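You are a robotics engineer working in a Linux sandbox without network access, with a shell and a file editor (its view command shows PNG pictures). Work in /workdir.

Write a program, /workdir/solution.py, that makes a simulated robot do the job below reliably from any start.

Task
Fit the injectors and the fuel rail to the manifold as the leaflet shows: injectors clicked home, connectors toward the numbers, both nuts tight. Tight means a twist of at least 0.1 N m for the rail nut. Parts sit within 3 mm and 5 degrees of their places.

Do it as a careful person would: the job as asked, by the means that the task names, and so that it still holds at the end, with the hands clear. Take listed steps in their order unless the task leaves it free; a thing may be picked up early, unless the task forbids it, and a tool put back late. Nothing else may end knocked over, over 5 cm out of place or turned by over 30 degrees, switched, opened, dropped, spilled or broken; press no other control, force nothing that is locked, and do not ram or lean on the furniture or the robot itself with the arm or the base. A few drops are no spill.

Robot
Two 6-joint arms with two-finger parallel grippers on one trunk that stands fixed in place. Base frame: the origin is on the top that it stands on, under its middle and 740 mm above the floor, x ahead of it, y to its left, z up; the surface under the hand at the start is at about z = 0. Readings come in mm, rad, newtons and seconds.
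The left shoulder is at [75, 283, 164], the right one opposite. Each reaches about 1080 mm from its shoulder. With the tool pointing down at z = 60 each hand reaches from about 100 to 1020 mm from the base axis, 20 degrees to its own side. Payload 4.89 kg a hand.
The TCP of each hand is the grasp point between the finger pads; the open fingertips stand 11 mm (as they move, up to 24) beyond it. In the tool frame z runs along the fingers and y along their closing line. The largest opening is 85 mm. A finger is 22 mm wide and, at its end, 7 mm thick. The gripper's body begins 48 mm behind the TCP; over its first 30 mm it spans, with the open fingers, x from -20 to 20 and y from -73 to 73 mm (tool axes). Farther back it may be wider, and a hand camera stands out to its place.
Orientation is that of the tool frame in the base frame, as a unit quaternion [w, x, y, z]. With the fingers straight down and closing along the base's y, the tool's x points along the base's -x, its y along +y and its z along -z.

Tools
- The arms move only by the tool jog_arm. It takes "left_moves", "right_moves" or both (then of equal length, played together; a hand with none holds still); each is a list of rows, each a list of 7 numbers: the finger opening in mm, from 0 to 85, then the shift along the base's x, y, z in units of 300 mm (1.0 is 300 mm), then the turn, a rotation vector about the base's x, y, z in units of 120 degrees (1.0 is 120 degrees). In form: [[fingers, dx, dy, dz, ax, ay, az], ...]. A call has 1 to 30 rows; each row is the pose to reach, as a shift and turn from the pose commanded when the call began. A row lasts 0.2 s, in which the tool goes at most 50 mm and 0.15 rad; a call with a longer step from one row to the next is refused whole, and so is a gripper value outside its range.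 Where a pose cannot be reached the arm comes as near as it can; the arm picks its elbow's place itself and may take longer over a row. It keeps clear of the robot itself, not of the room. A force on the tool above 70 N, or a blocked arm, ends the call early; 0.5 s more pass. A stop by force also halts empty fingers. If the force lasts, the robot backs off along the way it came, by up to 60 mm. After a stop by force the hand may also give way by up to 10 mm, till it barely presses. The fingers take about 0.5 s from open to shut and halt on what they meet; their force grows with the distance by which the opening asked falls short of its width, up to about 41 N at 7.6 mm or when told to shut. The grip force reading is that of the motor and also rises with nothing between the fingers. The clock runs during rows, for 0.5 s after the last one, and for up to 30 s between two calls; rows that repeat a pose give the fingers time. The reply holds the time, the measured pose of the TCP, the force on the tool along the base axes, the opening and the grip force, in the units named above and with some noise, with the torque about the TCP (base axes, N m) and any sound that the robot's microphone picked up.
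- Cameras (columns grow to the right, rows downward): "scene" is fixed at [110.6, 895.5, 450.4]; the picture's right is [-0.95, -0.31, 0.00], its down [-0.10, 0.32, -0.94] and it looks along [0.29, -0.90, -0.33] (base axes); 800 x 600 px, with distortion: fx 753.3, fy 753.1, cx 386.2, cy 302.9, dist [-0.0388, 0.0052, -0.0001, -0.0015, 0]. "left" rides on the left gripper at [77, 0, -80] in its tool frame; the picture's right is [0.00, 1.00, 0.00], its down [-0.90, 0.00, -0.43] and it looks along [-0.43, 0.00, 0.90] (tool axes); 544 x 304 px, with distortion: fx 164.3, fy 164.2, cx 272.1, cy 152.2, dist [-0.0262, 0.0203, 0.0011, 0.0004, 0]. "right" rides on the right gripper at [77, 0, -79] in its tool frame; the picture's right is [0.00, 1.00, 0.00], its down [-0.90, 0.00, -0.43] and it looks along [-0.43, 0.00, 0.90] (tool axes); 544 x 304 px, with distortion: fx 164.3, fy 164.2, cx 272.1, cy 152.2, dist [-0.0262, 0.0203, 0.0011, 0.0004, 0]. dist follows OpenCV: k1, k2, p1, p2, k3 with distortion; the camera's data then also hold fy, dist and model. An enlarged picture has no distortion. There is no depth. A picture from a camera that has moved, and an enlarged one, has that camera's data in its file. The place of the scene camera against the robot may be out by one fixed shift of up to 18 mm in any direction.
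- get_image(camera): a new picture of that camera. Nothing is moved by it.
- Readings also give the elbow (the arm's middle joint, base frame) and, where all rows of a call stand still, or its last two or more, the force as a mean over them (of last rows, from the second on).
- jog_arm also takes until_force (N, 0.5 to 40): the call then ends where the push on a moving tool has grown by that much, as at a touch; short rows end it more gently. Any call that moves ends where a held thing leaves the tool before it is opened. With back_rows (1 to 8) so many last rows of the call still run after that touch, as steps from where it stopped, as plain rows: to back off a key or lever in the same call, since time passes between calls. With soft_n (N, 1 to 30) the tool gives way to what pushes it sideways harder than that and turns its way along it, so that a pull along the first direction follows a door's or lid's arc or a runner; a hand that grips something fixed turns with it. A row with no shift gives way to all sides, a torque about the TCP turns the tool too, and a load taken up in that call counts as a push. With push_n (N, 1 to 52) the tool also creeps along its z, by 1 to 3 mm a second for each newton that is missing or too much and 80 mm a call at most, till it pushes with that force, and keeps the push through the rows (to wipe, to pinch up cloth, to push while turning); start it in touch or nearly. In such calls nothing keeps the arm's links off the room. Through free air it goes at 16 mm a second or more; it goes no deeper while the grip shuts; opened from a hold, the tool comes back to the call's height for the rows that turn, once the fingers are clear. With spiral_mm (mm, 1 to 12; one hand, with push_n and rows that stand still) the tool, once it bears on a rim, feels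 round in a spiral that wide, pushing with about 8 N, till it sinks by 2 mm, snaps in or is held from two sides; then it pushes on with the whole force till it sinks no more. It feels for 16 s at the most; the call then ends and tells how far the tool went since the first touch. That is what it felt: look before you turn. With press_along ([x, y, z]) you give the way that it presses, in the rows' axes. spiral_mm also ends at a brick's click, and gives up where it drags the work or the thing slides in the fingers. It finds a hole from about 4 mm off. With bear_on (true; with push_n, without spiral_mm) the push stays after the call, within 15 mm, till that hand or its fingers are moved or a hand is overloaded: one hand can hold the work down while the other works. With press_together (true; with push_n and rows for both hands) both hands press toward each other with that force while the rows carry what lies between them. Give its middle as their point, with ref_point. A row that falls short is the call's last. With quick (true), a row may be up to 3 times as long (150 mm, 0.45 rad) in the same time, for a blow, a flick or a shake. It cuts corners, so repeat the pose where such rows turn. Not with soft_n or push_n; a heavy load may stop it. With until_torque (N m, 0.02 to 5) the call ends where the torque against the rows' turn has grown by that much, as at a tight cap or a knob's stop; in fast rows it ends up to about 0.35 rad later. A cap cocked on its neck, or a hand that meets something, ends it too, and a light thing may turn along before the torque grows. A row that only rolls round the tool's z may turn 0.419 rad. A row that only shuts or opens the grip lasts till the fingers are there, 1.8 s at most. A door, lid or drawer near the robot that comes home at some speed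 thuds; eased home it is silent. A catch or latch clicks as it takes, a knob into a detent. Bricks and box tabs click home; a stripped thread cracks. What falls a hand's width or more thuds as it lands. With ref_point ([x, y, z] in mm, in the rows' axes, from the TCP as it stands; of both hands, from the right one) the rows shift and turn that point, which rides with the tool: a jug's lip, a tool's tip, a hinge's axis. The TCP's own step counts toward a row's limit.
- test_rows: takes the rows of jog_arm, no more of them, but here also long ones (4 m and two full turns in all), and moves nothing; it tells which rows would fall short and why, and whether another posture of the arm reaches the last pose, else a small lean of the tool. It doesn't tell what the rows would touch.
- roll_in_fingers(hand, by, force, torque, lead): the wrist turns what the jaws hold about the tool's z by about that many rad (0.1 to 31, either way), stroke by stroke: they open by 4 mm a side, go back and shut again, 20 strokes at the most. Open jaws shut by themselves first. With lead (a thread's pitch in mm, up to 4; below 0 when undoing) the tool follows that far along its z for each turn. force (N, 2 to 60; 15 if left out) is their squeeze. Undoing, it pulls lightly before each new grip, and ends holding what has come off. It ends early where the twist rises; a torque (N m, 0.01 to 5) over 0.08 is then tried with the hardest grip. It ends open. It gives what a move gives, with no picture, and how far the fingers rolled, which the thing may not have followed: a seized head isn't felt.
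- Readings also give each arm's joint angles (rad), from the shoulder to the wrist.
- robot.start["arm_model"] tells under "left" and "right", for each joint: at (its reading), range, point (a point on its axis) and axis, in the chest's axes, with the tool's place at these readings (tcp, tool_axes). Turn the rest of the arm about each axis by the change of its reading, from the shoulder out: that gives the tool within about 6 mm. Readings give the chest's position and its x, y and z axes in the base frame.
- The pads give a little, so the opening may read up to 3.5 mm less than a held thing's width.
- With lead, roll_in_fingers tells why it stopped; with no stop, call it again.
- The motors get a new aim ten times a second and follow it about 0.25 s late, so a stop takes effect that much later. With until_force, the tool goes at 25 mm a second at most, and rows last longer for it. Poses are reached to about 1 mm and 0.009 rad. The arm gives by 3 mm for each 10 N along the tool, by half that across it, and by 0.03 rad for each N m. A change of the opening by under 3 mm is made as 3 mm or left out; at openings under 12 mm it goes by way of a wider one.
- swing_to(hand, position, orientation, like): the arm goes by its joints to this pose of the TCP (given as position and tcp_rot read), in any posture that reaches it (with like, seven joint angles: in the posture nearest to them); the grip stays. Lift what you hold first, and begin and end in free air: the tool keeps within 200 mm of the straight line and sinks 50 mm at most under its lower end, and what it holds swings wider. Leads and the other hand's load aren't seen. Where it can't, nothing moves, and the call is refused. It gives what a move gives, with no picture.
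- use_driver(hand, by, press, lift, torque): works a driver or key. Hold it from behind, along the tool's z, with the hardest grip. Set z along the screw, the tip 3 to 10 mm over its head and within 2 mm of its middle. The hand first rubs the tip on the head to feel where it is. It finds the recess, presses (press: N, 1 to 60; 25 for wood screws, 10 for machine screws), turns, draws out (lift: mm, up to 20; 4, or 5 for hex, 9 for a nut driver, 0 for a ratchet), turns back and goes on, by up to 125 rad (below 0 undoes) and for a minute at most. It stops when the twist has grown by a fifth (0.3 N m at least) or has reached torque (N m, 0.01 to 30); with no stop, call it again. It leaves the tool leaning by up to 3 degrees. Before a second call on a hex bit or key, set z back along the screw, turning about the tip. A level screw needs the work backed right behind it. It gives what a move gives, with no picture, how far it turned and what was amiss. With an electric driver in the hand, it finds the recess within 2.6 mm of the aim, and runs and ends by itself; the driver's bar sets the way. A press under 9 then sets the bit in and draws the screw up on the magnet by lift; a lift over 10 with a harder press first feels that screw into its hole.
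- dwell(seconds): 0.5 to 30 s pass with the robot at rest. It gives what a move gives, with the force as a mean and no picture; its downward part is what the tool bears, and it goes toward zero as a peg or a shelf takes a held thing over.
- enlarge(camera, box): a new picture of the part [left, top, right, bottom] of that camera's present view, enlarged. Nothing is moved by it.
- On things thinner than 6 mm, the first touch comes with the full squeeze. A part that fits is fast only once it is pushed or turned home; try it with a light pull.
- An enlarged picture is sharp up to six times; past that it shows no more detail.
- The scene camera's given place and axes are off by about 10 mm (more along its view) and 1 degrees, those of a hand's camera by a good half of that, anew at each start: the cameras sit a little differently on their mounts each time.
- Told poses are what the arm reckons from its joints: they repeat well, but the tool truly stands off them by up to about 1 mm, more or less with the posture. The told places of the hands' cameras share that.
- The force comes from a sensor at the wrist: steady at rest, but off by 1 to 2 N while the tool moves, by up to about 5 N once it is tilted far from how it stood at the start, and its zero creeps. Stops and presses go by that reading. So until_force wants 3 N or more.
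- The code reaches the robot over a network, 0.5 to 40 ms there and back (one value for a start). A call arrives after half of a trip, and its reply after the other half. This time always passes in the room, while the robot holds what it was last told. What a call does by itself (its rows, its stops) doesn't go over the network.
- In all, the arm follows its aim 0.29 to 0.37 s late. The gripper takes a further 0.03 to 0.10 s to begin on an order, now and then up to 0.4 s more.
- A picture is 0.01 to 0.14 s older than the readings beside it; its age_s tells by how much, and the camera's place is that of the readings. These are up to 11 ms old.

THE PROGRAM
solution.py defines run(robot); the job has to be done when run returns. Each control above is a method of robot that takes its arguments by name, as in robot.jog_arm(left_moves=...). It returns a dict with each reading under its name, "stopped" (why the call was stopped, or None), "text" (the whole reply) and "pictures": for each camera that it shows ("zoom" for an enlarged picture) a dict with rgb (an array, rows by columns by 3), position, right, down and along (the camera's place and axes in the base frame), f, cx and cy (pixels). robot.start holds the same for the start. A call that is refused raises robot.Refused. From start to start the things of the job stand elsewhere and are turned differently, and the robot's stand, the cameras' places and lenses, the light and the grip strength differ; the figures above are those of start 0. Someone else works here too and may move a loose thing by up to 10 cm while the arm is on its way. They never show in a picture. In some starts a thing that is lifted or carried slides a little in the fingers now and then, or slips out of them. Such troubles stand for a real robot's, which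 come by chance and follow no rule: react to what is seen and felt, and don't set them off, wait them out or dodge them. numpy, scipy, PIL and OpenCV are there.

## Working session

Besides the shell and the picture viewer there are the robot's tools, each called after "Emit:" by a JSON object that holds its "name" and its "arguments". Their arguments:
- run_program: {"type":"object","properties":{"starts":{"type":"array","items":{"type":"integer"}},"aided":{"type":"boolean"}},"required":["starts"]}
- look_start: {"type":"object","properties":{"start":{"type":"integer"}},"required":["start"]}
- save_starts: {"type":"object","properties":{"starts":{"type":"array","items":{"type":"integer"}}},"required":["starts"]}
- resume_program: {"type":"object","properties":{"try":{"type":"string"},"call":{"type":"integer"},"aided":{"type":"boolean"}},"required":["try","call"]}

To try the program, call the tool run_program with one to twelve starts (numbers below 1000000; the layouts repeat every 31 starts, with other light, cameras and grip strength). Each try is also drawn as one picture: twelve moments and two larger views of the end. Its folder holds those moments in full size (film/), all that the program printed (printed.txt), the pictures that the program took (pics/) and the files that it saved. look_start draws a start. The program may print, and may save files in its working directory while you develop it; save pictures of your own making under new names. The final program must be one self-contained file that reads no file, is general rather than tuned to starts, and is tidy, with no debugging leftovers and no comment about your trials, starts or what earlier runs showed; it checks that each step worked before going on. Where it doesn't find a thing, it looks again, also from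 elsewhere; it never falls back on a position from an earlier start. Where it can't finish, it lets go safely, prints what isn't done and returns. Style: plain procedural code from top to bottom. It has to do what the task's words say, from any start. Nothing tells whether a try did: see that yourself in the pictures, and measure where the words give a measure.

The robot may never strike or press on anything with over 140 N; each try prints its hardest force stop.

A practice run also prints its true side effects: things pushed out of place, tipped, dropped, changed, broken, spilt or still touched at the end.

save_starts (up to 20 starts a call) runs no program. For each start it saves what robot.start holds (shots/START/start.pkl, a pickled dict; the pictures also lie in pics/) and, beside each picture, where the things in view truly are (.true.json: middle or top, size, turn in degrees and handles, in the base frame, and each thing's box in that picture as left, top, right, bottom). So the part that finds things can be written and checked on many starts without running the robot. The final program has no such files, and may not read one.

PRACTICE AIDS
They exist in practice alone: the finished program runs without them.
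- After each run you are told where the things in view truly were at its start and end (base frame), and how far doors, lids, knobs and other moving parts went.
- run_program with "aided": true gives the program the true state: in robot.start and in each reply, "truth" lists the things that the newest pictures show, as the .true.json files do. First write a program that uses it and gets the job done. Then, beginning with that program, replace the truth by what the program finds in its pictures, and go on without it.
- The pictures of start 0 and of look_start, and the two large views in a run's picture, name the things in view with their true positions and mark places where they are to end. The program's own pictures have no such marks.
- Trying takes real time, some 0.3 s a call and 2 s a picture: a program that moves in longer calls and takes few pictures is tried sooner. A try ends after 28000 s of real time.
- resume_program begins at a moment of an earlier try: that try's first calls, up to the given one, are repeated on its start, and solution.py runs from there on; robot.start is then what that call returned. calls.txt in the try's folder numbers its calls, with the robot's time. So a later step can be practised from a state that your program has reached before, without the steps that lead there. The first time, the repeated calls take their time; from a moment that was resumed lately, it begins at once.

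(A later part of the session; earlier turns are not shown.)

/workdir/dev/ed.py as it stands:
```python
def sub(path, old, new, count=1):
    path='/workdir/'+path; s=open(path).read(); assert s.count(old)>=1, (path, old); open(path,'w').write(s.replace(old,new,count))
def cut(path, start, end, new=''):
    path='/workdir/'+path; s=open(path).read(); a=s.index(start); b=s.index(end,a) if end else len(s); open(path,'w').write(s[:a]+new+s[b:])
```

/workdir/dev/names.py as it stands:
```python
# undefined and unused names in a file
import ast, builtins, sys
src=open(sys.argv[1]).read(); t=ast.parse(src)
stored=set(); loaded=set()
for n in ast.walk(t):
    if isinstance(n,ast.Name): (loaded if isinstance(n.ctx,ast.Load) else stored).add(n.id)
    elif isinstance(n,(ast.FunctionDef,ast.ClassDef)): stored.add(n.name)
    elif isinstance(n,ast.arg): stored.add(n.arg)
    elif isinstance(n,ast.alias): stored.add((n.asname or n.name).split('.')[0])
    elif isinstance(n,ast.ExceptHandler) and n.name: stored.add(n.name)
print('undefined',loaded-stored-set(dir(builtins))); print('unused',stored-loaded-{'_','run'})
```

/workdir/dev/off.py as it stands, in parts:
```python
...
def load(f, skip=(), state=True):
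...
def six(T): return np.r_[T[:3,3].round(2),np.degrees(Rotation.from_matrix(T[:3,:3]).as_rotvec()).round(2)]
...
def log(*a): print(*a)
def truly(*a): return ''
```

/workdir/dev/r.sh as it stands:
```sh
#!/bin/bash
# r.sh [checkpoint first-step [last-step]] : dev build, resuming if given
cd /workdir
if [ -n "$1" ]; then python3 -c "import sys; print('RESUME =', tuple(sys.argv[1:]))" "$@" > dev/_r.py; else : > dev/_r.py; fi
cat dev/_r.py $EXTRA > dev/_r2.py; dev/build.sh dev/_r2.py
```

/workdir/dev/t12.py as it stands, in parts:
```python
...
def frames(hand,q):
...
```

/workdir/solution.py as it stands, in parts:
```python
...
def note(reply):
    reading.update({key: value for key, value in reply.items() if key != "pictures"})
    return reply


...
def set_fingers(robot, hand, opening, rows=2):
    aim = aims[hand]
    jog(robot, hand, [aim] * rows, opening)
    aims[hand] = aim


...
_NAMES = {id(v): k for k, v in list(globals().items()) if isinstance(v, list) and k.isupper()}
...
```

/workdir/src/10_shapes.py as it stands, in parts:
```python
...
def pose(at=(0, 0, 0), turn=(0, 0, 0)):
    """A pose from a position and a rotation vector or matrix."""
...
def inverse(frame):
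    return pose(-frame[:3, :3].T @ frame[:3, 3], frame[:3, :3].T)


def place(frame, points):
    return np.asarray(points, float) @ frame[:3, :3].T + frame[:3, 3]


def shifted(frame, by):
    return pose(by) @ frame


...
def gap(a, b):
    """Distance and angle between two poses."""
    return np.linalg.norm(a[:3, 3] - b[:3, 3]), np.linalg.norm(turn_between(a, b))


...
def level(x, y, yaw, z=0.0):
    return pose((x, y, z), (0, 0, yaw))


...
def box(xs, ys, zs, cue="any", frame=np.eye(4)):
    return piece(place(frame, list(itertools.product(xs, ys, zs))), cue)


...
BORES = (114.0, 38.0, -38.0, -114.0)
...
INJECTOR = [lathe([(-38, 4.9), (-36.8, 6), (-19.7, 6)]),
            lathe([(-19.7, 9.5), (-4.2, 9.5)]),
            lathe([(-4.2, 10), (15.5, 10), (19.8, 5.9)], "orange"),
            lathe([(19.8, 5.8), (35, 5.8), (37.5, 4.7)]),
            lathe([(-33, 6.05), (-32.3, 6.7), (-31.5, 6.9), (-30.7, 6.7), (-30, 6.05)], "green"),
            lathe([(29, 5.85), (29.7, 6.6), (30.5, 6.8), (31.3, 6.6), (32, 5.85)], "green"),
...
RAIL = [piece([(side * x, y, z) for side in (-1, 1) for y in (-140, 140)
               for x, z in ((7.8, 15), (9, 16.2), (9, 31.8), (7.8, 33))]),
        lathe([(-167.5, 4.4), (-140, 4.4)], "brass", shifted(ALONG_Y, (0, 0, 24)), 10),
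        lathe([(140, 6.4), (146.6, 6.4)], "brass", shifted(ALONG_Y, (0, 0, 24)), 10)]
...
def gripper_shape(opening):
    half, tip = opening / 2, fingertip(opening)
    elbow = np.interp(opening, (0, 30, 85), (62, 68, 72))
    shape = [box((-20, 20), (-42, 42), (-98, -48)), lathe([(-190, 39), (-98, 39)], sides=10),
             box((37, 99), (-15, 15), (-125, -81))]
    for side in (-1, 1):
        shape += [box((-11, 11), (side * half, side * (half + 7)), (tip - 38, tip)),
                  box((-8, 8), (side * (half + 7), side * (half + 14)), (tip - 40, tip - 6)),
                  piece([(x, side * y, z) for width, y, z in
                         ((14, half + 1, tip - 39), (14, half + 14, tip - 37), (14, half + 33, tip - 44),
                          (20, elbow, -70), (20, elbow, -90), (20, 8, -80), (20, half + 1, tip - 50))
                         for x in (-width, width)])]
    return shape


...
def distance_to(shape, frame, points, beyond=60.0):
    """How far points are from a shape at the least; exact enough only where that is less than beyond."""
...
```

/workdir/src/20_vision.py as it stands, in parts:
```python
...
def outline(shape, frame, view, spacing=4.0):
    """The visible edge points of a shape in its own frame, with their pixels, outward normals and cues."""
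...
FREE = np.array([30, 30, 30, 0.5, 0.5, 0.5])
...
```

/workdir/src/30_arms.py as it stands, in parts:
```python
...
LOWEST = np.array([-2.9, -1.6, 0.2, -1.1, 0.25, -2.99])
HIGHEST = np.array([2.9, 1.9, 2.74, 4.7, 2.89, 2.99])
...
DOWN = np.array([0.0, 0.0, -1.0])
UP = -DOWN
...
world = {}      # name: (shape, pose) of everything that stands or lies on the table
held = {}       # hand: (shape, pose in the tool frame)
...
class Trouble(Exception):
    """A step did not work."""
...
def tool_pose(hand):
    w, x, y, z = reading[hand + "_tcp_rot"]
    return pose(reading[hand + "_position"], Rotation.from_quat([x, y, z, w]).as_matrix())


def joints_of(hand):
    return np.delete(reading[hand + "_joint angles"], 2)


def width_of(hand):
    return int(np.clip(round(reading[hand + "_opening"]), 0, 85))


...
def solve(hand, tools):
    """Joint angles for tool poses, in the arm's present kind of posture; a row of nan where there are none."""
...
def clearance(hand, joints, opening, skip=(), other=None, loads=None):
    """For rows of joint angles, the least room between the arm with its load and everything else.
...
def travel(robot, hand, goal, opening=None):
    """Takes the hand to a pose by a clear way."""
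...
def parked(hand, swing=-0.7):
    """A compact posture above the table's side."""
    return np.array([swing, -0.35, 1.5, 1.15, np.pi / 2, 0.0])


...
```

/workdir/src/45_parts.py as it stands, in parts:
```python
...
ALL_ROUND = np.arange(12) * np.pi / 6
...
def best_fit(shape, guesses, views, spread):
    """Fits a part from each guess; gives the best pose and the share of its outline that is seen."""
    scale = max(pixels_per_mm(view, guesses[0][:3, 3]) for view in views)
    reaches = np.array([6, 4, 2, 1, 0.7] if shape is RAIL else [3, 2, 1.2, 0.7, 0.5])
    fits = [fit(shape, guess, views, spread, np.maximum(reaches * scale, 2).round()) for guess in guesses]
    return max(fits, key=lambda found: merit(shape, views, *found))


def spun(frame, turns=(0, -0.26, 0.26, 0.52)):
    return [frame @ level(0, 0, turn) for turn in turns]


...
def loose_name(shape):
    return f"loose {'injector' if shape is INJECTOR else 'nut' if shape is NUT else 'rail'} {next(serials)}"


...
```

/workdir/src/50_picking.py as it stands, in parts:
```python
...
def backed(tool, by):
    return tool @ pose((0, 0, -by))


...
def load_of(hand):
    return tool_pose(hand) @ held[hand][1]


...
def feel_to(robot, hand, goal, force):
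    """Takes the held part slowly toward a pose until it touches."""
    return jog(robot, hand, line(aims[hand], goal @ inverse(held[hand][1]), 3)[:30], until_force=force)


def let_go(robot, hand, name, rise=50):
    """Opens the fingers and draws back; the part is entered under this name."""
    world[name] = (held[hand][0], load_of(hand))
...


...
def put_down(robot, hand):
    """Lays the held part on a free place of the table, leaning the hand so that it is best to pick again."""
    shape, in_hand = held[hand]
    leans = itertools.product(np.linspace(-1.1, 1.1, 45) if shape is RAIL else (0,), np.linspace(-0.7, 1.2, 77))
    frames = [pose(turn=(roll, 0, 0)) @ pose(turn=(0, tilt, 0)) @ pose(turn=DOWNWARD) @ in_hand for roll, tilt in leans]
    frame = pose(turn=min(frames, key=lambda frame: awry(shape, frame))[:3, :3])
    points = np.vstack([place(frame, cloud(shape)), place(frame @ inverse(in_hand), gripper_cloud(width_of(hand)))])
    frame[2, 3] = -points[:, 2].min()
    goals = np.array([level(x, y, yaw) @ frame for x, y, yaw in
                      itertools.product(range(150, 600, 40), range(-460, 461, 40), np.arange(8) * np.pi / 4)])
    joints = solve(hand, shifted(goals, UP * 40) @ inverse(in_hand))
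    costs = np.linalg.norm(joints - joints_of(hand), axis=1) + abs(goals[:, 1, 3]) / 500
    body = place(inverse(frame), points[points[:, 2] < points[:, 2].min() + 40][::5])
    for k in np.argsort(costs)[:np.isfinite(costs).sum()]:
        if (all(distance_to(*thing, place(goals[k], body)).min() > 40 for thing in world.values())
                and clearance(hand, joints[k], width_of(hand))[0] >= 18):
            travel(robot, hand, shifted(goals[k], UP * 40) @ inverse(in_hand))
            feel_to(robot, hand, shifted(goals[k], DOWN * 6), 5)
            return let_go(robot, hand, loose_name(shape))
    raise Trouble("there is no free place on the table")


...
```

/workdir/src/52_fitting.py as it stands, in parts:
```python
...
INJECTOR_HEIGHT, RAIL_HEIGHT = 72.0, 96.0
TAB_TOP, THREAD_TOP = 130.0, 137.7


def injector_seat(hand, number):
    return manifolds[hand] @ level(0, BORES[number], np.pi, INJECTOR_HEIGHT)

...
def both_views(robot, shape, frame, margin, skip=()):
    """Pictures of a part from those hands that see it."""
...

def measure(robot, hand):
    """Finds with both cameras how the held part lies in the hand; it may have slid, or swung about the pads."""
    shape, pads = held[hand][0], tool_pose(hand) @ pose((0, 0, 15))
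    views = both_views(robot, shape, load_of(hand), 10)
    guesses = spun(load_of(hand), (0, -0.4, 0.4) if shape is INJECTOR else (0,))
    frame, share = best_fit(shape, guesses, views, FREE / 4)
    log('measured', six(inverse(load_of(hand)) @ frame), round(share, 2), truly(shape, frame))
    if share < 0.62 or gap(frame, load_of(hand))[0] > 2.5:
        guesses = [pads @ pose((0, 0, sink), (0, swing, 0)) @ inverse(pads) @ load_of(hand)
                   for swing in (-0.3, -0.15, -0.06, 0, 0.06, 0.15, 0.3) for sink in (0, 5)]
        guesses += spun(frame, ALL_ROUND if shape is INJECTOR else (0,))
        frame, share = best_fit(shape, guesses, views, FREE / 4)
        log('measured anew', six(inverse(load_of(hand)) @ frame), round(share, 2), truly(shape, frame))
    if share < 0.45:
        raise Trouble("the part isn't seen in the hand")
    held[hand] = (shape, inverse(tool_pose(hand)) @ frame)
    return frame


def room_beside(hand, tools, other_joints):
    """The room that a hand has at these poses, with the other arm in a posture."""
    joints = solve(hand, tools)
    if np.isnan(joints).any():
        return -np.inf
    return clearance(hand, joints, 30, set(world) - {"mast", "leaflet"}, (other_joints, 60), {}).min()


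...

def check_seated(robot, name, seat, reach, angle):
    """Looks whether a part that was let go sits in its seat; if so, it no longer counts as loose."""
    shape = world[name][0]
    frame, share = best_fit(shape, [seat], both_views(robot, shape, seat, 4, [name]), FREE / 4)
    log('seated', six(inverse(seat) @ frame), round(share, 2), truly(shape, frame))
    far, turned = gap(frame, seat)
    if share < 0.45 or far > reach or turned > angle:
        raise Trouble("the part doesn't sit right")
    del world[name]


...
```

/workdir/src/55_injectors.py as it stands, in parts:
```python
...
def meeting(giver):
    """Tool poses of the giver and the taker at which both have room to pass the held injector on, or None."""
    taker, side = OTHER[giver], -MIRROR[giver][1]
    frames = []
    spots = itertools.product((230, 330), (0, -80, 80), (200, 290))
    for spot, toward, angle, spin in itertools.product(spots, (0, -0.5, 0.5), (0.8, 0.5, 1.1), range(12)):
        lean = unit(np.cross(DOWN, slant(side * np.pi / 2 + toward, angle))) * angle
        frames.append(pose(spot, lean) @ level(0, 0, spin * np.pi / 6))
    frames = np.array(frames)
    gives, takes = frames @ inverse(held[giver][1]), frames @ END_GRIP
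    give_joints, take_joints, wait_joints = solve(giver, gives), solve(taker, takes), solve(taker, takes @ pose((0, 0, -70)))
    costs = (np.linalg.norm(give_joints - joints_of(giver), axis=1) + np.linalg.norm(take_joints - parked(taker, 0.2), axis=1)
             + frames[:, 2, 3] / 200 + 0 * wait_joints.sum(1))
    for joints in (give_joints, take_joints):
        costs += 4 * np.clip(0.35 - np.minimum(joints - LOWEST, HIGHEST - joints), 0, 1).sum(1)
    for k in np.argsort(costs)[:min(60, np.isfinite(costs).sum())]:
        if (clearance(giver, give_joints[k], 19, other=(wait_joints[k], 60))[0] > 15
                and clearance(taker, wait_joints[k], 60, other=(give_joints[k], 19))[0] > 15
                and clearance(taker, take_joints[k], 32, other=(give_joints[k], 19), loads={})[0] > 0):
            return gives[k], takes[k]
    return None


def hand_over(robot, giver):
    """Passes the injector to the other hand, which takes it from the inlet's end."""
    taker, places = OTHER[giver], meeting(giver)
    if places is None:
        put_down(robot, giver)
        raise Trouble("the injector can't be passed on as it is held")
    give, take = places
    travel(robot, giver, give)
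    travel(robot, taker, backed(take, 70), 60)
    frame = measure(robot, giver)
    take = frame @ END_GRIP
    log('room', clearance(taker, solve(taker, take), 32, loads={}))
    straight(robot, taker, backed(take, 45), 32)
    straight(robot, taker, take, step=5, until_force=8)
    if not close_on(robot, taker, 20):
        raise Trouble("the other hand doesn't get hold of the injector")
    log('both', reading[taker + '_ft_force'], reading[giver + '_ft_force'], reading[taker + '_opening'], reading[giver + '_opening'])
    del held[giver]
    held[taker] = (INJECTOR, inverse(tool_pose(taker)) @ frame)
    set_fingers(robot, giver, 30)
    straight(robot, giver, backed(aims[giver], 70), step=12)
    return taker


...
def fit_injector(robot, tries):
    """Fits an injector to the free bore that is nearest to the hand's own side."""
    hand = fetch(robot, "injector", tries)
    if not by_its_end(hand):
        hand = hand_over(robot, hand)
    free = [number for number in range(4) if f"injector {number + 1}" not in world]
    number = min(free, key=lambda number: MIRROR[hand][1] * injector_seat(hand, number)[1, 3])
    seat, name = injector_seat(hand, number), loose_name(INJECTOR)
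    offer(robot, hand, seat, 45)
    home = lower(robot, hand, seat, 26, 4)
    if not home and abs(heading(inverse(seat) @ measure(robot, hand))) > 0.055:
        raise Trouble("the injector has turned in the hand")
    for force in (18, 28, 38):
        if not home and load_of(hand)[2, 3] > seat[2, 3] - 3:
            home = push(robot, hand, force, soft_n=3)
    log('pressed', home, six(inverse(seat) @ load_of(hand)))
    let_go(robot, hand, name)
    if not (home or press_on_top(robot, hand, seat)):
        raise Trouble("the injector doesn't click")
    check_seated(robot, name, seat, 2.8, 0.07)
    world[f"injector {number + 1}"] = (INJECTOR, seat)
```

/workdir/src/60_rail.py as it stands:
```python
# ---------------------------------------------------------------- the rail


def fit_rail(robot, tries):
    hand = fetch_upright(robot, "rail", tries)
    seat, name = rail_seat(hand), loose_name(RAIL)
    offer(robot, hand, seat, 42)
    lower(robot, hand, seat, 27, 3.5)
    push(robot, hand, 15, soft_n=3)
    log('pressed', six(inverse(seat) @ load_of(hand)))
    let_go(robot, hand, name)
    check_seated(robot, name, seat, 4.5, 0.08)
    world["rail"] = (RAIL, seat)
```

View /workdir/pics/a.png

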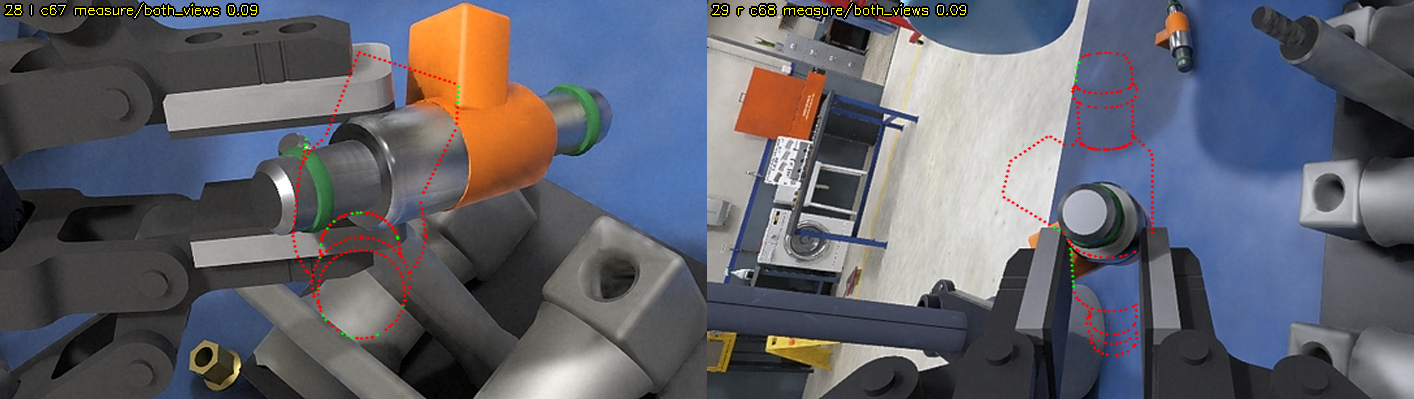

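```bash
cd /workdir && grep -h " room \[" runs/02[23]_start*/log.txt | awk '{print $5}' | tr -d '[]' | sort -n | head -12 | tr '\n' ' '; cat > /tmp/e3.py <<'EOF'
exec(open('/workdir/dev/ed.py').read())
sub('src/10_shapes.py','box((37, 99), (-15, 15), (-125, -81))]','box((-55, 99), (-16, 16), (-125, -81))]')
cut('src/52_fitting.py','def measure(','def room_beside(','''def measure(robot, hand):
    """Finds with both cameras how the held part lies in the hand; it may have slid, or swung about the pads."""
    shape, before, pads = held[hand][0], load_of(hand), tool_pose(hand) @ pose((0, 0, 15))
    views, spread = both_views(robot, shape, before, 10), BETWEEN_PADS if shape is RAIL else FREE / 4
    frame, share = best_fit(shape, spun(before, (0, -0.4, 0.4) if shape is INJECTOR else (0,)), views, spread)
    log('measured', six(inverse(before) @ frame), round(share, 2), truly(shape, frame))
    for swings, enough in (((-0.3, -0.15, -0.06, 0, 0.06, 0.15, 0.3), 0.62), (np.linspace(-3, 3, 31), 0.45)):
        if share < enough or (enough > 0.6 and gap(frame, before)[0] > 2.5):
            guesses = [pads @ pose((0, 0, sink), (0, swing, 0)) @ inverse(pads) @ before for swing in swings for sink in (0, 5)]
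            frame, share = best_fit(shape, guesses + [frame], views, spread)
            if shape is INJECTOR:
                frame, share = best_fit(shape, spun(frame, ALL_ROUND), views, spread)
            log('measured anew', six(inverse(before) @ frame), round(share, 2), truly(shape, frame))
    if share < 0.45:
        raise Trouble("the part isn't seen in the hand")
    held[hand] = (shape, inverse(tool_pose(hand)) @ frame)
    if frame[:3, 2] @ before[:3, 2] < np.cos(0.3):
        raise Trouble("the part has swung in the hand")
    return frame


''')
sub('src/52_fitting.py','TAB_TOP, THREAD_TOP = 130.0, 137.7\n','''TAB_TOP, THREAD_TOP = 130.0, 137.7
# How far the rail can be off while flat pads hold its sides, and a part while it is in or over its seat.
BETWEEN_PADS = np.array([0.1, 8, 8, 0.1, 0.003, 0.003])
IN_SEAT = np.array([0.5, 0.5, 8, 0.1, 0.005, 0.15])
''')
sub('src/52_fitting.py','''    frame, share = best_fit(shape, [seat], both_views(robot, shape, seat, 4, [name]), FREE / 4)
''','''    guesses = [shifted(seat, UP * rise) for rise in (0, 6, 12, 20)]
    frame, share = best_fit(shape, guesses, both_views(robot, shape, seat, 4, [name]), IN_SEAT)
''')
cut('src/55_injectors.py','    give_joints, take_joints, wait_joints','def hand_over(','''    give_joints, leave_joints = solve(giver, gives), solve(giver, backed(gives, 70))
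    take_joints, wait_joints = solve(taker, takes), solve(taker, backed(takes, 70))
    costs = (np.linalg.norm(give_joints - joints_of(giver), axis=1) + np.linalg.norm(take_joints - parked(taker, 0.2), axis=1)
             + frames[:, 2, 3] / 200 + 0 * (wait_joints + leave_joints).sum(1))
    for joints in (give_joints, take_joints):
        costs += 4 * np.clip(0.35 - np.minimum(joints - LOWEST, HIGHEST - joints), 0, 1).sum(1)
    for k in np.argsort(costs)[:min(150, np.isfinite(costs).sum())]:
        if (clearance(taker, take_joints[k], 32, other=(give_joints[k], 19), loads={})[0] > 0
                and clearance(giver, give_joints[k], 19, other=(wait_joints[k], 60))[0] > 15
                and clearance(giver, leave_joints[k], 30, other=(take_joints[k], 20), loads={})[0] > 10
                and clearance(taker, wait_joints[k], 60, other=(give_joints[k], 19))[0] > 15):
            return gives[k], takes[k]
    return None


''')
sub('src/55_injectors.py','''    log('room', clearance(taker, solve(taker, take), 32, loads={}))
''','''    log('room', clearance(taker, solve(taker, take), 32, loads={}))
    if not clearance(taker, np.nan_to_num(solve(taker, take)), 32, loads={})[0] > -4:
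        raise Trouble("the injector has shifted in the hand")
''')
cut('src/50_picking.py','    joints = solve(hand, shifted(goals, UP * 40)','    raise Trouble("there is no free place','''    tools = goals @ inverse(in_hand)
    joints = np.stack([solve(hand, shifted(tools, UP * 40)), solve(hand, backed(tools, 50)), solve(hand, tools)], 1)
    costs = np.linalg.norm(joints - joints_of(hand), axis=2).mean(1) + abs(goals[:, 1, 3]) / 500
    body = place(inverse(frame), points[points[:, 2] < points[:, 2].min() + 40][::5])
    for k in np.argsort(costs)[:np.isfinite(costs).sum()]:
        if (all(distance_to(*thing, place(goals[k], body)).min() > 40 for thing in world.values())
                and (clearance(hand, joints[k], width_of(hand) + 16) > (17, 8, -2)).all()):
            travel(robot, hand, shifted(tools[k], UP * 40))
            feel_to(robot, hand, shifted(goals[k], DOWN * 6), 5)
            return let_go(robot, hand, loose_name(shape))
''')
EOF
python3 /tmp/e3.py
cat > /tmp/t.py <<'EOF'
exec(open('/workdir/dev/off.py').read())
import time
# seated checks and the swung injector, offline
for run in sorted(glob.glob('runs/023_start*')):
    Z={f:pickle.load(open(f,'rb')) for f in sorted(glob.glob(run+'/v*.pkl'))}
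    groups={}
    fs=[f for f in Z if 'check_seated' in Z[f]['who']]
    G=[]
    for f in fs:
        if G and Z[f]['call']==Z[G[-1][-1]]['call']+1: G[-1].append(f)
        else: G.append([f])
    out=[]
    for g in G:
        z=Z[g[0]]; name=[n for n in z['world'] if n.startswith('loose')][-1]
        vs=[load(f,[name]) for f in g]; shape,T=world[name]; M=world['manifold'][1]
        seat=M@level(0,0,0,96) if shape is RAIL else min([M@level(0,y,np.pi,72) for y in BORES],key=lambda s:gap(s,T)[0])
        vs=[v for v in vs if len(outline(shape,seat,v)[0])>12]
        F,s=best_fit(shape,[shifted(seat,UP*r) for r in (0,6,12,20)],vs,IN_SEAT)
        a,b=gap(F,seat); out.append(f"{name[6]} {len(vs)} {s:.2f} {a:.1f} {b:.3f}")
    print(run[-8:],' | '.join(out),flush=True)
EOF
OMP_NUM_THREADS=1 python3 /tmp/t.py
```

```text
-0.04 0.33 2.28 2.38 2.46 3.17 3.36 4.8 4.84 4.84 5.08 5.09 _start10 i 2 0.90 0.4 0.004 | i 2 0.86 0.6 0.013 | i 2 0.86 0.4 0.014 | i 2 0.86 0.4 0.018 | r 2 0.79 0.5 0.016
_start11 i 2 0.82 0.5 0.002 | i 2 0.88 0.5 0.003 | i 2 0.84 0.3 0.017 | i 2 0.84 0.3 0.004 | r 2 0.64 0.3 0.002
_start12 i 2 0.87 0.8 0.003 | i 2 0.88 0.7 0.006 | i 2 0.89 0.7 0.004 | i 2 0.84 0.3 0.023 | r 2 0.77 0.7 0.009
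_start13 i 2 0.82 0.4 0.015 | i 2 0.88 0.9 0.005 | i 2 0.85 0.3 0.017 | i 2 0.89 0.4 0.012 | r 2 0.74 0.7 0.002
_start14 i 2 0.86 0.8 0.004 | i 2 0.77 0.9 0.035 | i 2 0.83 0.5 0.004 | i 2 0.86 0.3 0.004 | r 2 0.75 0.4 0.005
_start15 i 2 0.88 0.4 0.004 | i 2 0.88 0.5 0.004 | i 2 0.86 0.7 0.007 | i 2 0.90 0.3 0.005 | r 2 0.77 0.6 0.005
_start16 i 2 0.91 0.3 0.013 | i 2 0.90 0.3 0.019 | i 2 0.88 0.5 0.011 | i 2 0.87 0.2 0.007 | r 2 0.78 1.1 0.009
_start17 i 2 0.88 0.6 0.008 | i 2 0.86 0.6 0.009 | i 2 0.86 0.6 0.010 | i 2 0.89 0.6 0.006 | r 2 0.84 0.1 0.006
_start18 i 2 0.90 0.4 0.011 | i 2 0.86 0.3 0.005 | i 2 0.88 0.3 0.013 | i 2 0.87 0.1 0.009 | r 2 0.76 1.3 0.003
3_start6 i 2 0.87 0.4 0.006 | i 2 0.86 0.3 0.011 | i 2 0.88 0.3 0.005 | i 1 0.88 0.7 0.003 | r 2 0.82 0.8 0.003
3_start7 i 2 0.87 0.4 0.011 | i 2 0.85 0.3 0.019 | i 2 0.86 0.4 0.013 | i 2 0.88 0.7 0.011 | r 2 0.77 0.8 0.007
3_start9 i 2 0.85 0.6 0.003 | i 2 0.88 0.8 0.002 | i 2 0.87 0.7 0.005 | i 2 0.85 0.5 0.017 | r 2 0.65 0.6 0.007 | r 2 0.78 0.8 0.007
```

```bash
cd /workdir && cat > /tmp/e4.py <<'EOF'
exec(open('/workdir/dev/ed.py').read())
sub('src/52_fitting.py','def check_seated(robot, name, seat, reach, angle):','def check_seated(robot, name, seat):')
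sub('src/52_fitting.py','far > reach or turned > angle','far > 2.8 or turned > 0.07')
sub('src/55_injectors.py','check_seated(robot, name, seat, 2.8, 0.07)','check_seated(robot, name, seat)')
sub('src/60_rail.py','check_seated(robot, name, seat, 4.5, 0.08)','check_seated(robot, name, seat)')
EOF
python3 /tmp/e4.py
cat > dev/inject.py <<'EOF'
# test only: lets held parts fall at random points of the way
_follow = follow
_budget = {'INJECTOR': 2, 'RAIL': 1, 'NUT': 1}
_rng = None
def follow(robot, hand, poses, opening=None, **options):
    global _rng
    if _rng is None: _rng = np.random.default_rng(int(abs(world['manifold'][1][0, 3]) * 10) if 'manifold' in world and 'loose' in ' '.join(world) else 0) if any(n.startswith('loose') for n in world) else None
    who = [f.name for f in _tb.extract_stack()[-4:-1]]
    if _rng is not None and hand in held and who[-1] == 'travel' and 'put_down' not in who:
        kind = _NAMES[id(held[hand][0])]
        if _budget[kind] and _rng.random() < (0.35 if kind == 'INJECTOR' else 0.8):
            _budget[kind] -= 1
            _follow(robot, hand, poses[:1 + _rng.integers(len(poses))], opening)
            log('INJECT drop', kind, six(load_of(hand)), 'in manifold', six(inverse(world['manifold'][1]) @ load_of(hand)))
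            note(robot.jog_arm(**{hand + '_moves': [[34.0, 0, 0, 0, 0, 0, 0]] * 3}))
            set_fingers(robot, hand, 0, 3)
    return _follow(robot, hand, poses, opening, **options)
EOF
EXTRA=dev/inject.py dev/r.sh; python3 dev/names.py solution.py | tail -5
```

```text
1923 solution.py
undefined set()
unused {'tr', '__getattr__', '__init__'}
```

```bash
cd /workdir && tail -22 solution.py && ls runs | tail -3 && grep -n "def check_seated" -A 10 src/52_fitting.py
```

```text
    return robot
def remaining(steps):
    if not RESUME: return steps
    names = [s[0] for s in steps]
    return steps[names.index(RESUME[1]):names.index(RESUME[2]) + 1 if len(RESUME) > 2 else None]
# test only: lets held parts fall at random points of the way
_follow = follow
_budget = {'INJECTOR': 2, 'RAIL': 1, 'NUT': 1}
_rng = None
def follow(robot, hand, poses, opening=None, **options):
    global _rng
    if _rng is None: _rng = np.random.default_rng(int(abs(world['manifold'][1][0, 3]) * 10) if 'manifold' in world and 'loose' in ' '.join(world) else 0) if any(n.startswith('loose') for n in world) else None
    who = [f.name for f in _tb.extract_stack()[-4:-1]]
    if _rng is not None and hand in held and who[-1] == 'travel' and 'put_down' not in who:
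        kind = _NAMES[id(held[hand][0])]
        if _budget[kind] and _rng.random() < (0.35 if kind == 'INJECTOR' else 0.8):
            _budget[kind] -= 1
            _follow(robot, hand, poses[:1 + _rng.integers(len(poses))], opening)
            log('INJECT drop', kind, six(load_of(hand)), 'in manifold', six(inverse(world['manifold'][1]) @ load_of(hand)))
            note(robot.jog_arm(**{hand + '_moves': [[34.0, 0, 0, 0, 0, 0, 0]] * 3}))
            set_fingers(robot, hand, 0, 3)
    return _follow(robot, hand, poses, opening, **options)
023_start7
023_start9
024_start1
81:def check_seated(robot, name, seat):
82-    """Looks whether a part that was let go sits in its seat; if so, it no longer counts as loose."""
83-    shape = world[name][0]
84-    guesses = [shifted(seat, UP * rise) for rise in (0, 6, 12, 20)]
85-    frame, share = best_fit(shape, guesses, both_views(robot, shape, seat, 4, [name]), IN_SEAT)
86-    log('seated', six(inverse(seat) @ frame), round(share, 2), truly(shape, frame))
87-    far, turned = gap(frame, seat)
88-    if share < 0.45 or far > 2.8 or turned > 0.07:
89-        raise Trouble("the part doesn't sit right")
90-    del world[name]
91-
```

Emit:
{"name": "run_program", "arguments": {"starts": [1,2,3,4,11,12,16,18], "aided": true}}

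```text
start 1: the program ran to its end; ended at 1506 s after 634 calls; force stops 0; side effects: none; picture: runs/025_start1/film.png
truly, at the start (base frame, mm): fuel rail middle [404.0, -295.0, 17.0], turned 62.0 degrees; orange injector middle [224.0, 73.0, 9.0], turned -49.0 degrees; orange injector middle [318.0, -42.0, 17.0], turned -104.0 degrees; orange injector middle [317.0, 419.0, 9.0], turned 67.0 degrees; orange injector middle [179.0, 214.0, 9.0], turned 53.0 degrees; rail nut middle [200.0, -79.0, 7.0], turned -75.0 degrees; rail nut middle [248.0, -98.0, 7.0], turned -66.0 degrees; fuel rail leaflet middle [637.0, 123.0, 133.0], turned -98.0 degrees
truly, at the end (base frame, mm): fuel rail middle [355.0, 19.0, 113.0], turned -90.0 degrees; orange injector middle [328.0, -84.0, 72.0], turned -90.0 degrees; orange injector middle [328.0, 144.0, 72.0], turned -91.0 degrees; orange injector middle [328.0, -8.0, 72.0], turned -90.0 degrees; orange injector middle [328.0, 68.0, 72.0], turned -88.0 degrees; rail nut middle [371.0, 106.0, 143.0], turned -29.0 degrees; rail nut middle [230.0, 99.0, 7.0], turned -135.0 degrees
the first injector: the part has slipped out of the left hand
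the first injector: the part has slipped out of the right hand
the first injector: the part has slipped out of the right hand
the rail: the part has slipped out of the right hand
the rail: the right hand stopped short: stopped in row 10 (right hand): the force on the tool changed by as much as was asked; the commanded pose now lies on the row's line, as far along as the tool got
the rail: the left hand stopped short: stopped in row 1 (left hand): the force on the tool changed by as much as was asked; the commanded pose now lies on the row's line, as far along as the tool got
the rail: no rail is found
the rail: the rail had to be laid down to be gripped anew
the first nut: the part has slipped out of the right hand
the first nut: the loose nut 22 isn't where it was
the first nut: the loose nut 23 isn't where it was
the first nut: the part doesn't go in
the first nut: the part doesn't go in
the first nut: the part doesn't go in
the first nut: the part doesn't go in
the first nut: the part doesn't go in
the first nut: the part doesn't go in
the first nut: the part doesn't go in
the first nut: the part doesn't go in
the first nut: the part doesn't go in
the first nut: the part doesn't go in
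the first nut: the part doesn't go in
Not done: the first nut, the second nut, trying the first nut again, the last look

start 2: the program ran to its end; ended at 1129 s after 468 calls; force stops 0; side effects: fr rail is still touched; picture: runs/025_start2/film.png
truly, at the start (base frame, mm): fuel rail middle [299.0, -195.0, 17.0], turned 31.0 degrees; orange injector middle [426.0, 516.0, 9.0], turned -60.0 degrees; orange injector middle [416.0, 396.0, 9.0], turned -56.0 degrees; orange injector middle [176.0, 196.0, 9.0], turned -109.0 degrees; orange injector middle [437.0, 132.0, 9.0], turned -170.0 degrees; rail nut middle [387.0, -51.0, 7.0], turned 148.0 degrees; rail nut middle [205.0, 67.0, 7.0], turned 38.0 degrees; fuel rail leaflet middle [603.0, 148.0, 133.0], turned -87.0 degrees
truly, at the end (base frame, mm): fuel rail middle [235.0, 52.0, 209.0], turned -14.0 degrees; orange injector middle [278.0, 92.0, 72.0], turned -90.0 degrees; orange injector middle [278.0, 16.0, 72.0], turned -91.0 degrees; orange injector middle [278.0, 244.0, 72.0], turned -91.0 degrees; orange injector middle [278.0, 168.0, 72.0], turned -91.0 degrees; rail nut middle [387.0, -51.0, 7.0], turned 148.0 degrees; rail nut middle [205.0, 67.0, 7.0], turned 38.0 degrees; fuel rail leaflet middle [603.0, 148.0, 133.0], turned -87.0 degrees
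the first injector: the part has moved
the first injector: the part has slipped out of the right hand
the first injector: the injector can't be passed on as it is held
the second injector: the part has slipped out of the left hand
the second injector: the injector can't be passed on as it is held
the rail: the part has slipped out of the right hand
the rail: there is no room to grip the loose rail 21
the rail: there is no room to grip the loose rail 21
the rail: no rail is found
the rail: no rail is found
the rail: no rail is found
the rail: there is no room to grip the loose rail 24
the rail: the part has moved
the rail: there is no free place on the table
the rail: there is no free place on the table
the rail: there is no free place on the table
the rail: there is no free place on the table
the rail: there is no free place on the table
the rail: there is no free place on the table
clearing the hands: there is no free place on the table
clearing the hands: there is no free place on the table
clearing the hands: there is no free place on the table
clearing the hands: there is no free place on the table
clearing the hands: there is no free place on the table
clearing the hands: there is no free place on the table
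clearing the hands: there is no free place on the table
clearing the hands: there is no free place on the table
clearing the hands: there is no free place on the table
clearing the hands: there is no free place on the table
clearing the hands: there is no free place on the table
clearing the hands: there is no free place on the table
clearing the hands: there is no free place on the table
clearing the hands: there is no free place on the table
Not done: the rail, the first nut, the second nut, trying the first nut again, the last look

start 3: the program ran to its end; ended at 1090 s after 451 calls; force stops 0; side effects: fr nut1 is still touched; picture: runs/025_start3/film.png
truly, at the start (base frame, mm): fuel rail middle [326.0, -313.0, 17.0], turned -145.0 degrees; orange injector middle [331.0, 30.0, 17.0], turned -100.0 degrees; orange injector middle [499.0, 168.0, 9.0], turned -88.0 degrees; orange injector middle [219.0, 157.0, 9.0], turned 96.0 degrees; orange injector middle [199.0, 351.0, 9.0], turned -70.0 degrees; rail nut middle [477.0, -70.0, 7.0], turned 18.0 degrees; rail nut middle [247.0, -113.0, 7.0], turned -114.0 degrees; fuel rail leaflet middle [655.0, 120.0, 133.0], turned -90.0 degrees
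truly, at the end (base frame, mm): fuel rail middle [316.0, 41.0, 113.0], turned 90.0 degrees; orange injector middle [328.0, 144.0, 72.0], turned -90.0 degrees; orange injector middle [328.0, -84.0, 72.0], turned -90.0 degrees; orange injector middle [328.0, -8.0, 72.0], turned -90.0 degrees; orange injector middle [328.0, 68.0, 72.0], turned -90.0 degrees; rail nut middle [524.0, 13.0, 58.0], turned 161.0 degrees; rail nut middle [371.0, 106.0, 137.0], turned -30.0 degrees; fuel rail leaflet middle [656.0, 120.0, 133.0], turned -90.0 degrees
the first injector: the injector can't be passed on as it is held
the first injector: the part has slipped out of the right hand
the first injector: the part has slipped out of the right hand
the rail: the part has slipped out of the right hand
the rail: the loose rail 21 isn't where it was
the rail: the part has moved
the rail: the part has moved
the first nut: the loose nut 22 isn't where it was
the second nut: the part has slipped out of the right hand
the second nut: there is no free place on the table
the second nut: there is no free place on the table
the second nut: there is no free place on the table
the second nut: there is no free place on the table
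the second nut: there is no free place on the table
the second nut: there is no free place on the table
the second nut: there is no free place on the table
the second nut: there is no free place on the table
the second nut: there is no free place on the table
the second nut: there is no free place on the table
the second nut: there is no free place on the table
the second nut: there is no free place on the table
the second nut: there is no free place on the table
clearing the hands: there is no free place on the table
clearing the hands: there is no free place on the table
clearing the hands: there is no free place on the table
clearing the hands: there is no free place on the table
clearing the hands: there is no free place on the table
clearing the hands: there is no free place on the table
clearing the hands: there is no free place on the table
clearing the hands: there is no free place on the table
clearing the hands: there is no free place on the table
clearing the hands: there is no free place on the table
clearing the hands: there is no free place on the table
clearing the hands: there is no free place on the table
clearing the hands: there is no free place on the table
clearing the hands: there is no free place on the table
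Not done: the second nut, trying the first nut again, the last look

start 4: the program ran to its end; ended at 1202 s after 475 calls; force stops 0; side effects: none; picture: runs/025_start4/film.png
truly, at the start (base frame, mm): fuel rail middle [437.0, -241.0, 17.0], turned -102.0 degrees; orange injector middle [455.0, 196.0, 10.0], turned 3.0 degrees; orange injector middle [276.0, 416.0, 9.0], turned -1.0 degrees; orange injector middle [230.0, 119.0, 9.0], turned -3.0 degrees; rail nut middle [307.0, -250.0, 7.0], turned -100.0 degrees; rail nut middle [218.0, 2.0, 7.0], turned 123.0 degrees; fuel rail leaflet middle [630.0, 27.0, 133.0], turned -93.0 degrees
truly, at the end (base frame, mm): fuel rail middle [550.0, -102.0, 17.0], turned -80.0 degrees; orange injector middle [328.0, -8.0, 72.0], turned -89.0 degrees; orange injector middle [328.0, 68.0, 72.0], turned -91.0 degrees; orange injector middle [328.0, -84.0, 72.0], turned -90.0 degrees; orange injector middle [328.0, 144.0, 72.0], turned -91.0 degrees; rail nut middle [307.0, -250.0, 7.0], turned -100.0 degrees; rail nut middle [189.0, -26.0, 7.0], turned 36.0 degrees
the second injector: the part has slipped out of the right hand
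the second injector: the part has slipped out of the right hand
the third injector: the injector can't be passed on as it is held
the rail: the part has slipped out of the right hand
the rail: no rail is found
the rail: no rail is found
the rail: the loose rail 18 isn't where it was
the rail: no rail is found
the rail: there is no room to grip the loose rail 20
the rail: there is no room to grip the loose rail 20
the rail: no rail is found
the rail: there is no room to grip the loose rail 22
the rail: there is no room to grip the loose rail 22
the rail: there is no room to grip the loose rail 22
the rail: there is no room to grip the loose rail 23
the rail: there is no room to grip the loose rail 23
the rail: there is no room to grip the loose rail 23
Not done: the rail, the first nut, the second nut, trying the first nut again, the last look

start 11: the program ran to its end; ended at 682 s after 321 calls; force stops 0; side effects: fr nut1 is still touched; picture: runs/025_start11/film.png
truly, at the start (base frame, mm): fuel rail middle [381.0, -275.0, 17.0], turned -122.0 degrees; orange injector middle [262.0, 280.0, 17.0], turned 105.0 degrees; orange injector middle [77.0, 239.0, 9.0], turned -118.0 degrees; orange injector middle [394.0, 272.0, 16.0], turned -9.0 degrees; orange injector middle [163.0, 220.0, 9.0], turned 163.0 degrees; rail nut middle [228.0, 172.0, 7.0], turned 36.0 degrees; rail nut middle [162.0, 126.0, 7.0], turned -122.0 degrees; fuel rail leaflet middle [599.0, 196.0, 133.0], turned -94.0 degrees
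truly, at the end (base frame, mm): fuel rail middle [305.0, 120.0, 113.0], turned -90.0 degrees; orange injector middle [278.0, 168.0, 72.0], turned -90.0 degrees; orange injector middle [278.0, 16.0, 72.0], turned -90.0 degrees; rail nut middle [184.0, 180.0, 57.0], turned 137.0 degrees; rail nut middle [162.0, 126.0, 7.0], turned -122.0 degrees; fuel rail leaflet middle [604.0, 197.0, 133.0], turned -93.0 degrees
the second injector: the part has slipped out of the left hand
the second injector: the part has slipped out of the left hand
the rail: the part has slipped out of the right hand
the first nut: there is no free place on the table
the first nut: there is no free place on the table
the first nut: there is no free place on the table
the first nut: there is no free place on the table
the first nut: there is no free place on the table
the first nut: there is no free place on the table
the first nut: there is no free place on the table
the first nut: there is no free place on the table
the first nut: there is no free place on the table
the first nut: there is no free place on the table
the first nut: there is no free place on the table
the first nut: there is no free place on the table
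the first nut: there is no free place on the table
the first nut: there is no free place on the table
clearing the hands: there is no free place on the table
clearing the hands: there is no free place on the table
clearing the hands: there is no free place on the table
clearing the hands: there is no free place on the table
clearing the hands: there is no free place on the table
clearing the hands: there is no free place on the table
clearing the hands: there is no free place on the table
clearing the hands: there is no free place on the table
clearing the hands: there is no free place on the table
clearing the hands: there is no free place on the table
clearing the hands: there is no free place on the table
clearing the hands: there is no free place on the table
clearing the hands: there is no free place on the table
clearing the hands: there is no free place on the table
Not done: the first nut, the second nut, trying the first nut again, the last look

start 12: the program ran to its end; ended at 1033 s after 344 calls; force stops 0; side effects: none; picture: runs/025_start12/film.png
truly, at the start (base frame, mm): fuel rail middle [421.0, -344.0, 17.0], turned 150.0 degrees; orange injector middle [288.0, 398.0, 9.0], turned -108.0 degrees; orange injector middle [205.0, 300.0, 9.0], turned 41.0 degrees; orange injector middle [235.0, 110.0, 9.0], turned -18.0 degrees; orange injector middle [452.0, 108.0, 11.0], turned 58.0 degrees; rail nut middle [311.0, -149.0, 7.0], turned -84.0 degrees; rail nut middle [475.0, 47.0, 7.0], turned 150.0 degrees; fuel rail leaflet middle [649.0, 181.0, 133.0], turned -96.0 degrees
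truly, at the end (base frame, mm): fuel rail middle [421.0, -344.0, 17.0], turned 150.0 degrees; orange injector middle [328.0, -84.0, 72.0], turned -90.0 degrees; orange injector middle [47.0, 295.0, 9.0], turned 89.0 degrees; orange injector middle [328.0, 144.0, 72.0], turned -90.0 degrees; orange injector middle [328.0, 68.0, 72.0], turned -90.0 degrees; rail nut middle [311.0, -149.0, 7.0], turned -84.0 degrees; rail nut middle [475.0, 47.0, 7.0], turned 150.0 degrees; fuel rail leaflet middle [649.0, 181.0, 133.0], turned -96.0 degrees
the second injector: the part has moved
the second injector: the part has slipped out of the left hand
the second injector: the part has slipped out of the right hand
the second injector: the injector can't be passed on as it is held
the second injector: the loose injector 12 isn't gripped
the fourth injector: there is no room to grip the loose injector 12
the fourth injector: there is no room to grip the loose injector 12
the fourth injector: there is no room to grip the loose injector 12
the fourth injector: the right hand finds no place to look from
the fourth injector: the right hand finds no place to look from
the fourth injector: the right hand finds no place to look from
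the fourth injector: the right hand finds no place to look from
the fourth injector: the right hand finds no place to look from
the fourth injector: the right hand finds no place to look from
the fourth injector: the right hand finds no place to look from
the fourth injector: the right hand finds no place to look from
the fourth injector: the right hand finds no place to look from
the fourth injector: the right hand finds no place to look from
the fourth injector: the right hand finds no place to look from
Not done: the fourth injector, the rail, the first nut, the second nut, trying the first nut again, the last look

start 16: the program ran to its end; ended at 880 s after 406 calls; force stops 0; side effects: fr rail is still touched; picture: runs/025_start16/film.png
truly, at the start (base frame, mm): fuel rail middle [430.0, -201.0, 17.0], turned 179.0 degrees; orange injector middle [257.0, 243.0, 9.0], turned 37.0 degrees; orange injector middle [228.0, 56.0, 9.0], turned 28.0 degrees; orange injector middle [202.0, 457.0, 9.0], turned 23.0 degrees; orange injector middle [260.0, 53.0, 9.0], turned 4.0 degrees; rail nut middle [233.0, -130.0, 7.0], turned 57.0 degrees; rail nut middle [351.0, -73.0, 7.0], turned 156.0 degrees; fuel rail leaflet middle [605.0, 235.0, 133.0], turned -101.0 degrees
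truly, at the end (base frame, mm): fuel rail middle [433.0, -92.0, 68.0], turned 178.0 degrees; orange injector middle [328.0, 16.0, 72.0], turned -90.0 degrees; orange injector middle [328.0, 92.0, 72.0], turned -89.0 degrees; orange injector middle [328.0, 168.0, 72.0], turned -91.0 degrees; orange injector middle [328.0, 244.0, 72.0], turned -91.0 degrees; rail nut middle [233.0, -130.0, 7.0], turned 57.0 degrees; rail nut middle [328.0, -56.0, 7.0], turned -166.0 degrees; fuel rail leaflet middle [605.0, 235.0, 133.0], turned -101.0 degrees
the first injector: the part has slipped out of the right hand
the first injector: the part has slipped out of the right hand
the first injector: the part has slipped out of the left hand
the second injector: there is no room to grip the loose injector 9
the second injector: the injector can't be passed on as it is held
the third injector: the injector can't be passed on as it is held
the third injector: the injector can't be passed on as it is held
the fourth injector: there is no room to grip the loose injector 9
the fourth injector: there is no room to grip the loose injector 9
the fourth injector: there is no room to grip the loose injector 9
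the fourth injector: there is no room to grip the loose injector 19
the fourth injector: the injector has turned in the hand
the rail: the part has slipped out of the right hand
the rail: there is no free place on the table
the rail: there is no free place on the table
the rail: there is no free place on the table
the rail: there is no free place on the table
the rail: there is no free place on the table
the rail: there is no free place on the table
the rail: there is no free place on the table
the rail: there is no free place on the table
the rail: there is no free place on the table
the rail: there is no free place on the table
the rail: there is no free place on the table
the rail: there is no free place on the table
the rail: there is no free place on the table
clearing the hands: there is no free place on the table
clearing the hands: there is no free place on the table
clearing the hands: there is no free place on the table
clearing the hands: there is no free place on the table
clearing the hands: there is no free place on the table
clearing the hands: there is no free place on the table
clearing the hands: there is no free place on the table
clearing the hands: there is no free place on the table
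clearing the hands: there is no free place on the table
clearing the hands: there is no free place on the table
clearing the hands: there is no free place on the table
clearing the hands: there is no free place on the table
clearing the hands: there is no free place on the table
clearing the hands: there is no free place on the table
Not done: the rail, the first nut, the second nut, trying the first nut again, the last look

start 18: the program ran to its end; ended at 1271 s after 516 calls; force stops 0; side effects: none; picture: runs/025_start18/film.png
truly, at the start (base frame, mm): fuel rail middle [400.0, -325.0, 17.0], turned -129.0 degrees; orange injector middle [348.0, 547.0, 9.0], turned 99.0 degrees; orange injector middle [95.0, 267.0, 9.0], turned -157.0 degrees; orange injector middle [445.0, 385.0, 9.0], turned 122.0 degrees; orange injector middle [114.0, 110.0, 9.0], turned -43.0 degrees; rail nut middle [423.0, 115.0, 7.0], turned -134.0 degrees; rail nut middle [388.0, -98.0, 7.0], turned -162.0 degrees
truly, at the end (base frame, mm): fuel rail middle [481.0, -65.0, 17.0], turned -83.0 degrees; orange injector middle [278.0, 42.0, 72.0], turned -90.0 degrees; orange injector middle [278.0, 118.0, 72.0], turned -90.0 degrees; orange injector middle [278.0, -34.0, 72.0], turned -89.0 degrees; rail nut middle [423.0, 115.0, 7.0], turned -134.0 degrees; rail nut middle [388.0, -98.0, 7.0], turned -162.0 degrees
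the second injector: no clear way for the right arm
the second injector: the part has slipped out of the right hand
the second injector: the part has slipped out of the left hand
the rail: the part has slipped out of the right hand
the rail: the loose rail 18 isn't gripped
the rail: the loose rail 18 isn't gripped
the rail: the loose rail 20 isn't gripped
the rail: the loose rail 20 isn't gripped
the rail: the loose rail 20 isn't gripped
the rail: the loose rail 20 isn't gripped
the rail: the loose rail 22 isn't gripped
the rail: the loose rail 22 isn't gripped
the rail: the loose rail 22 isn't gripped
the rail: the loose rail 22 isn't gripped
the rail: the loose rail 23 isn't gripped
the rail: the loose rail 23 isn't gripped
the rail: the loose rail 23 isn't gripped
clearing the hands: no clear way for the left arm
Not done: the rail, the first nut, the second nut, trying the first nut again, the last look
```

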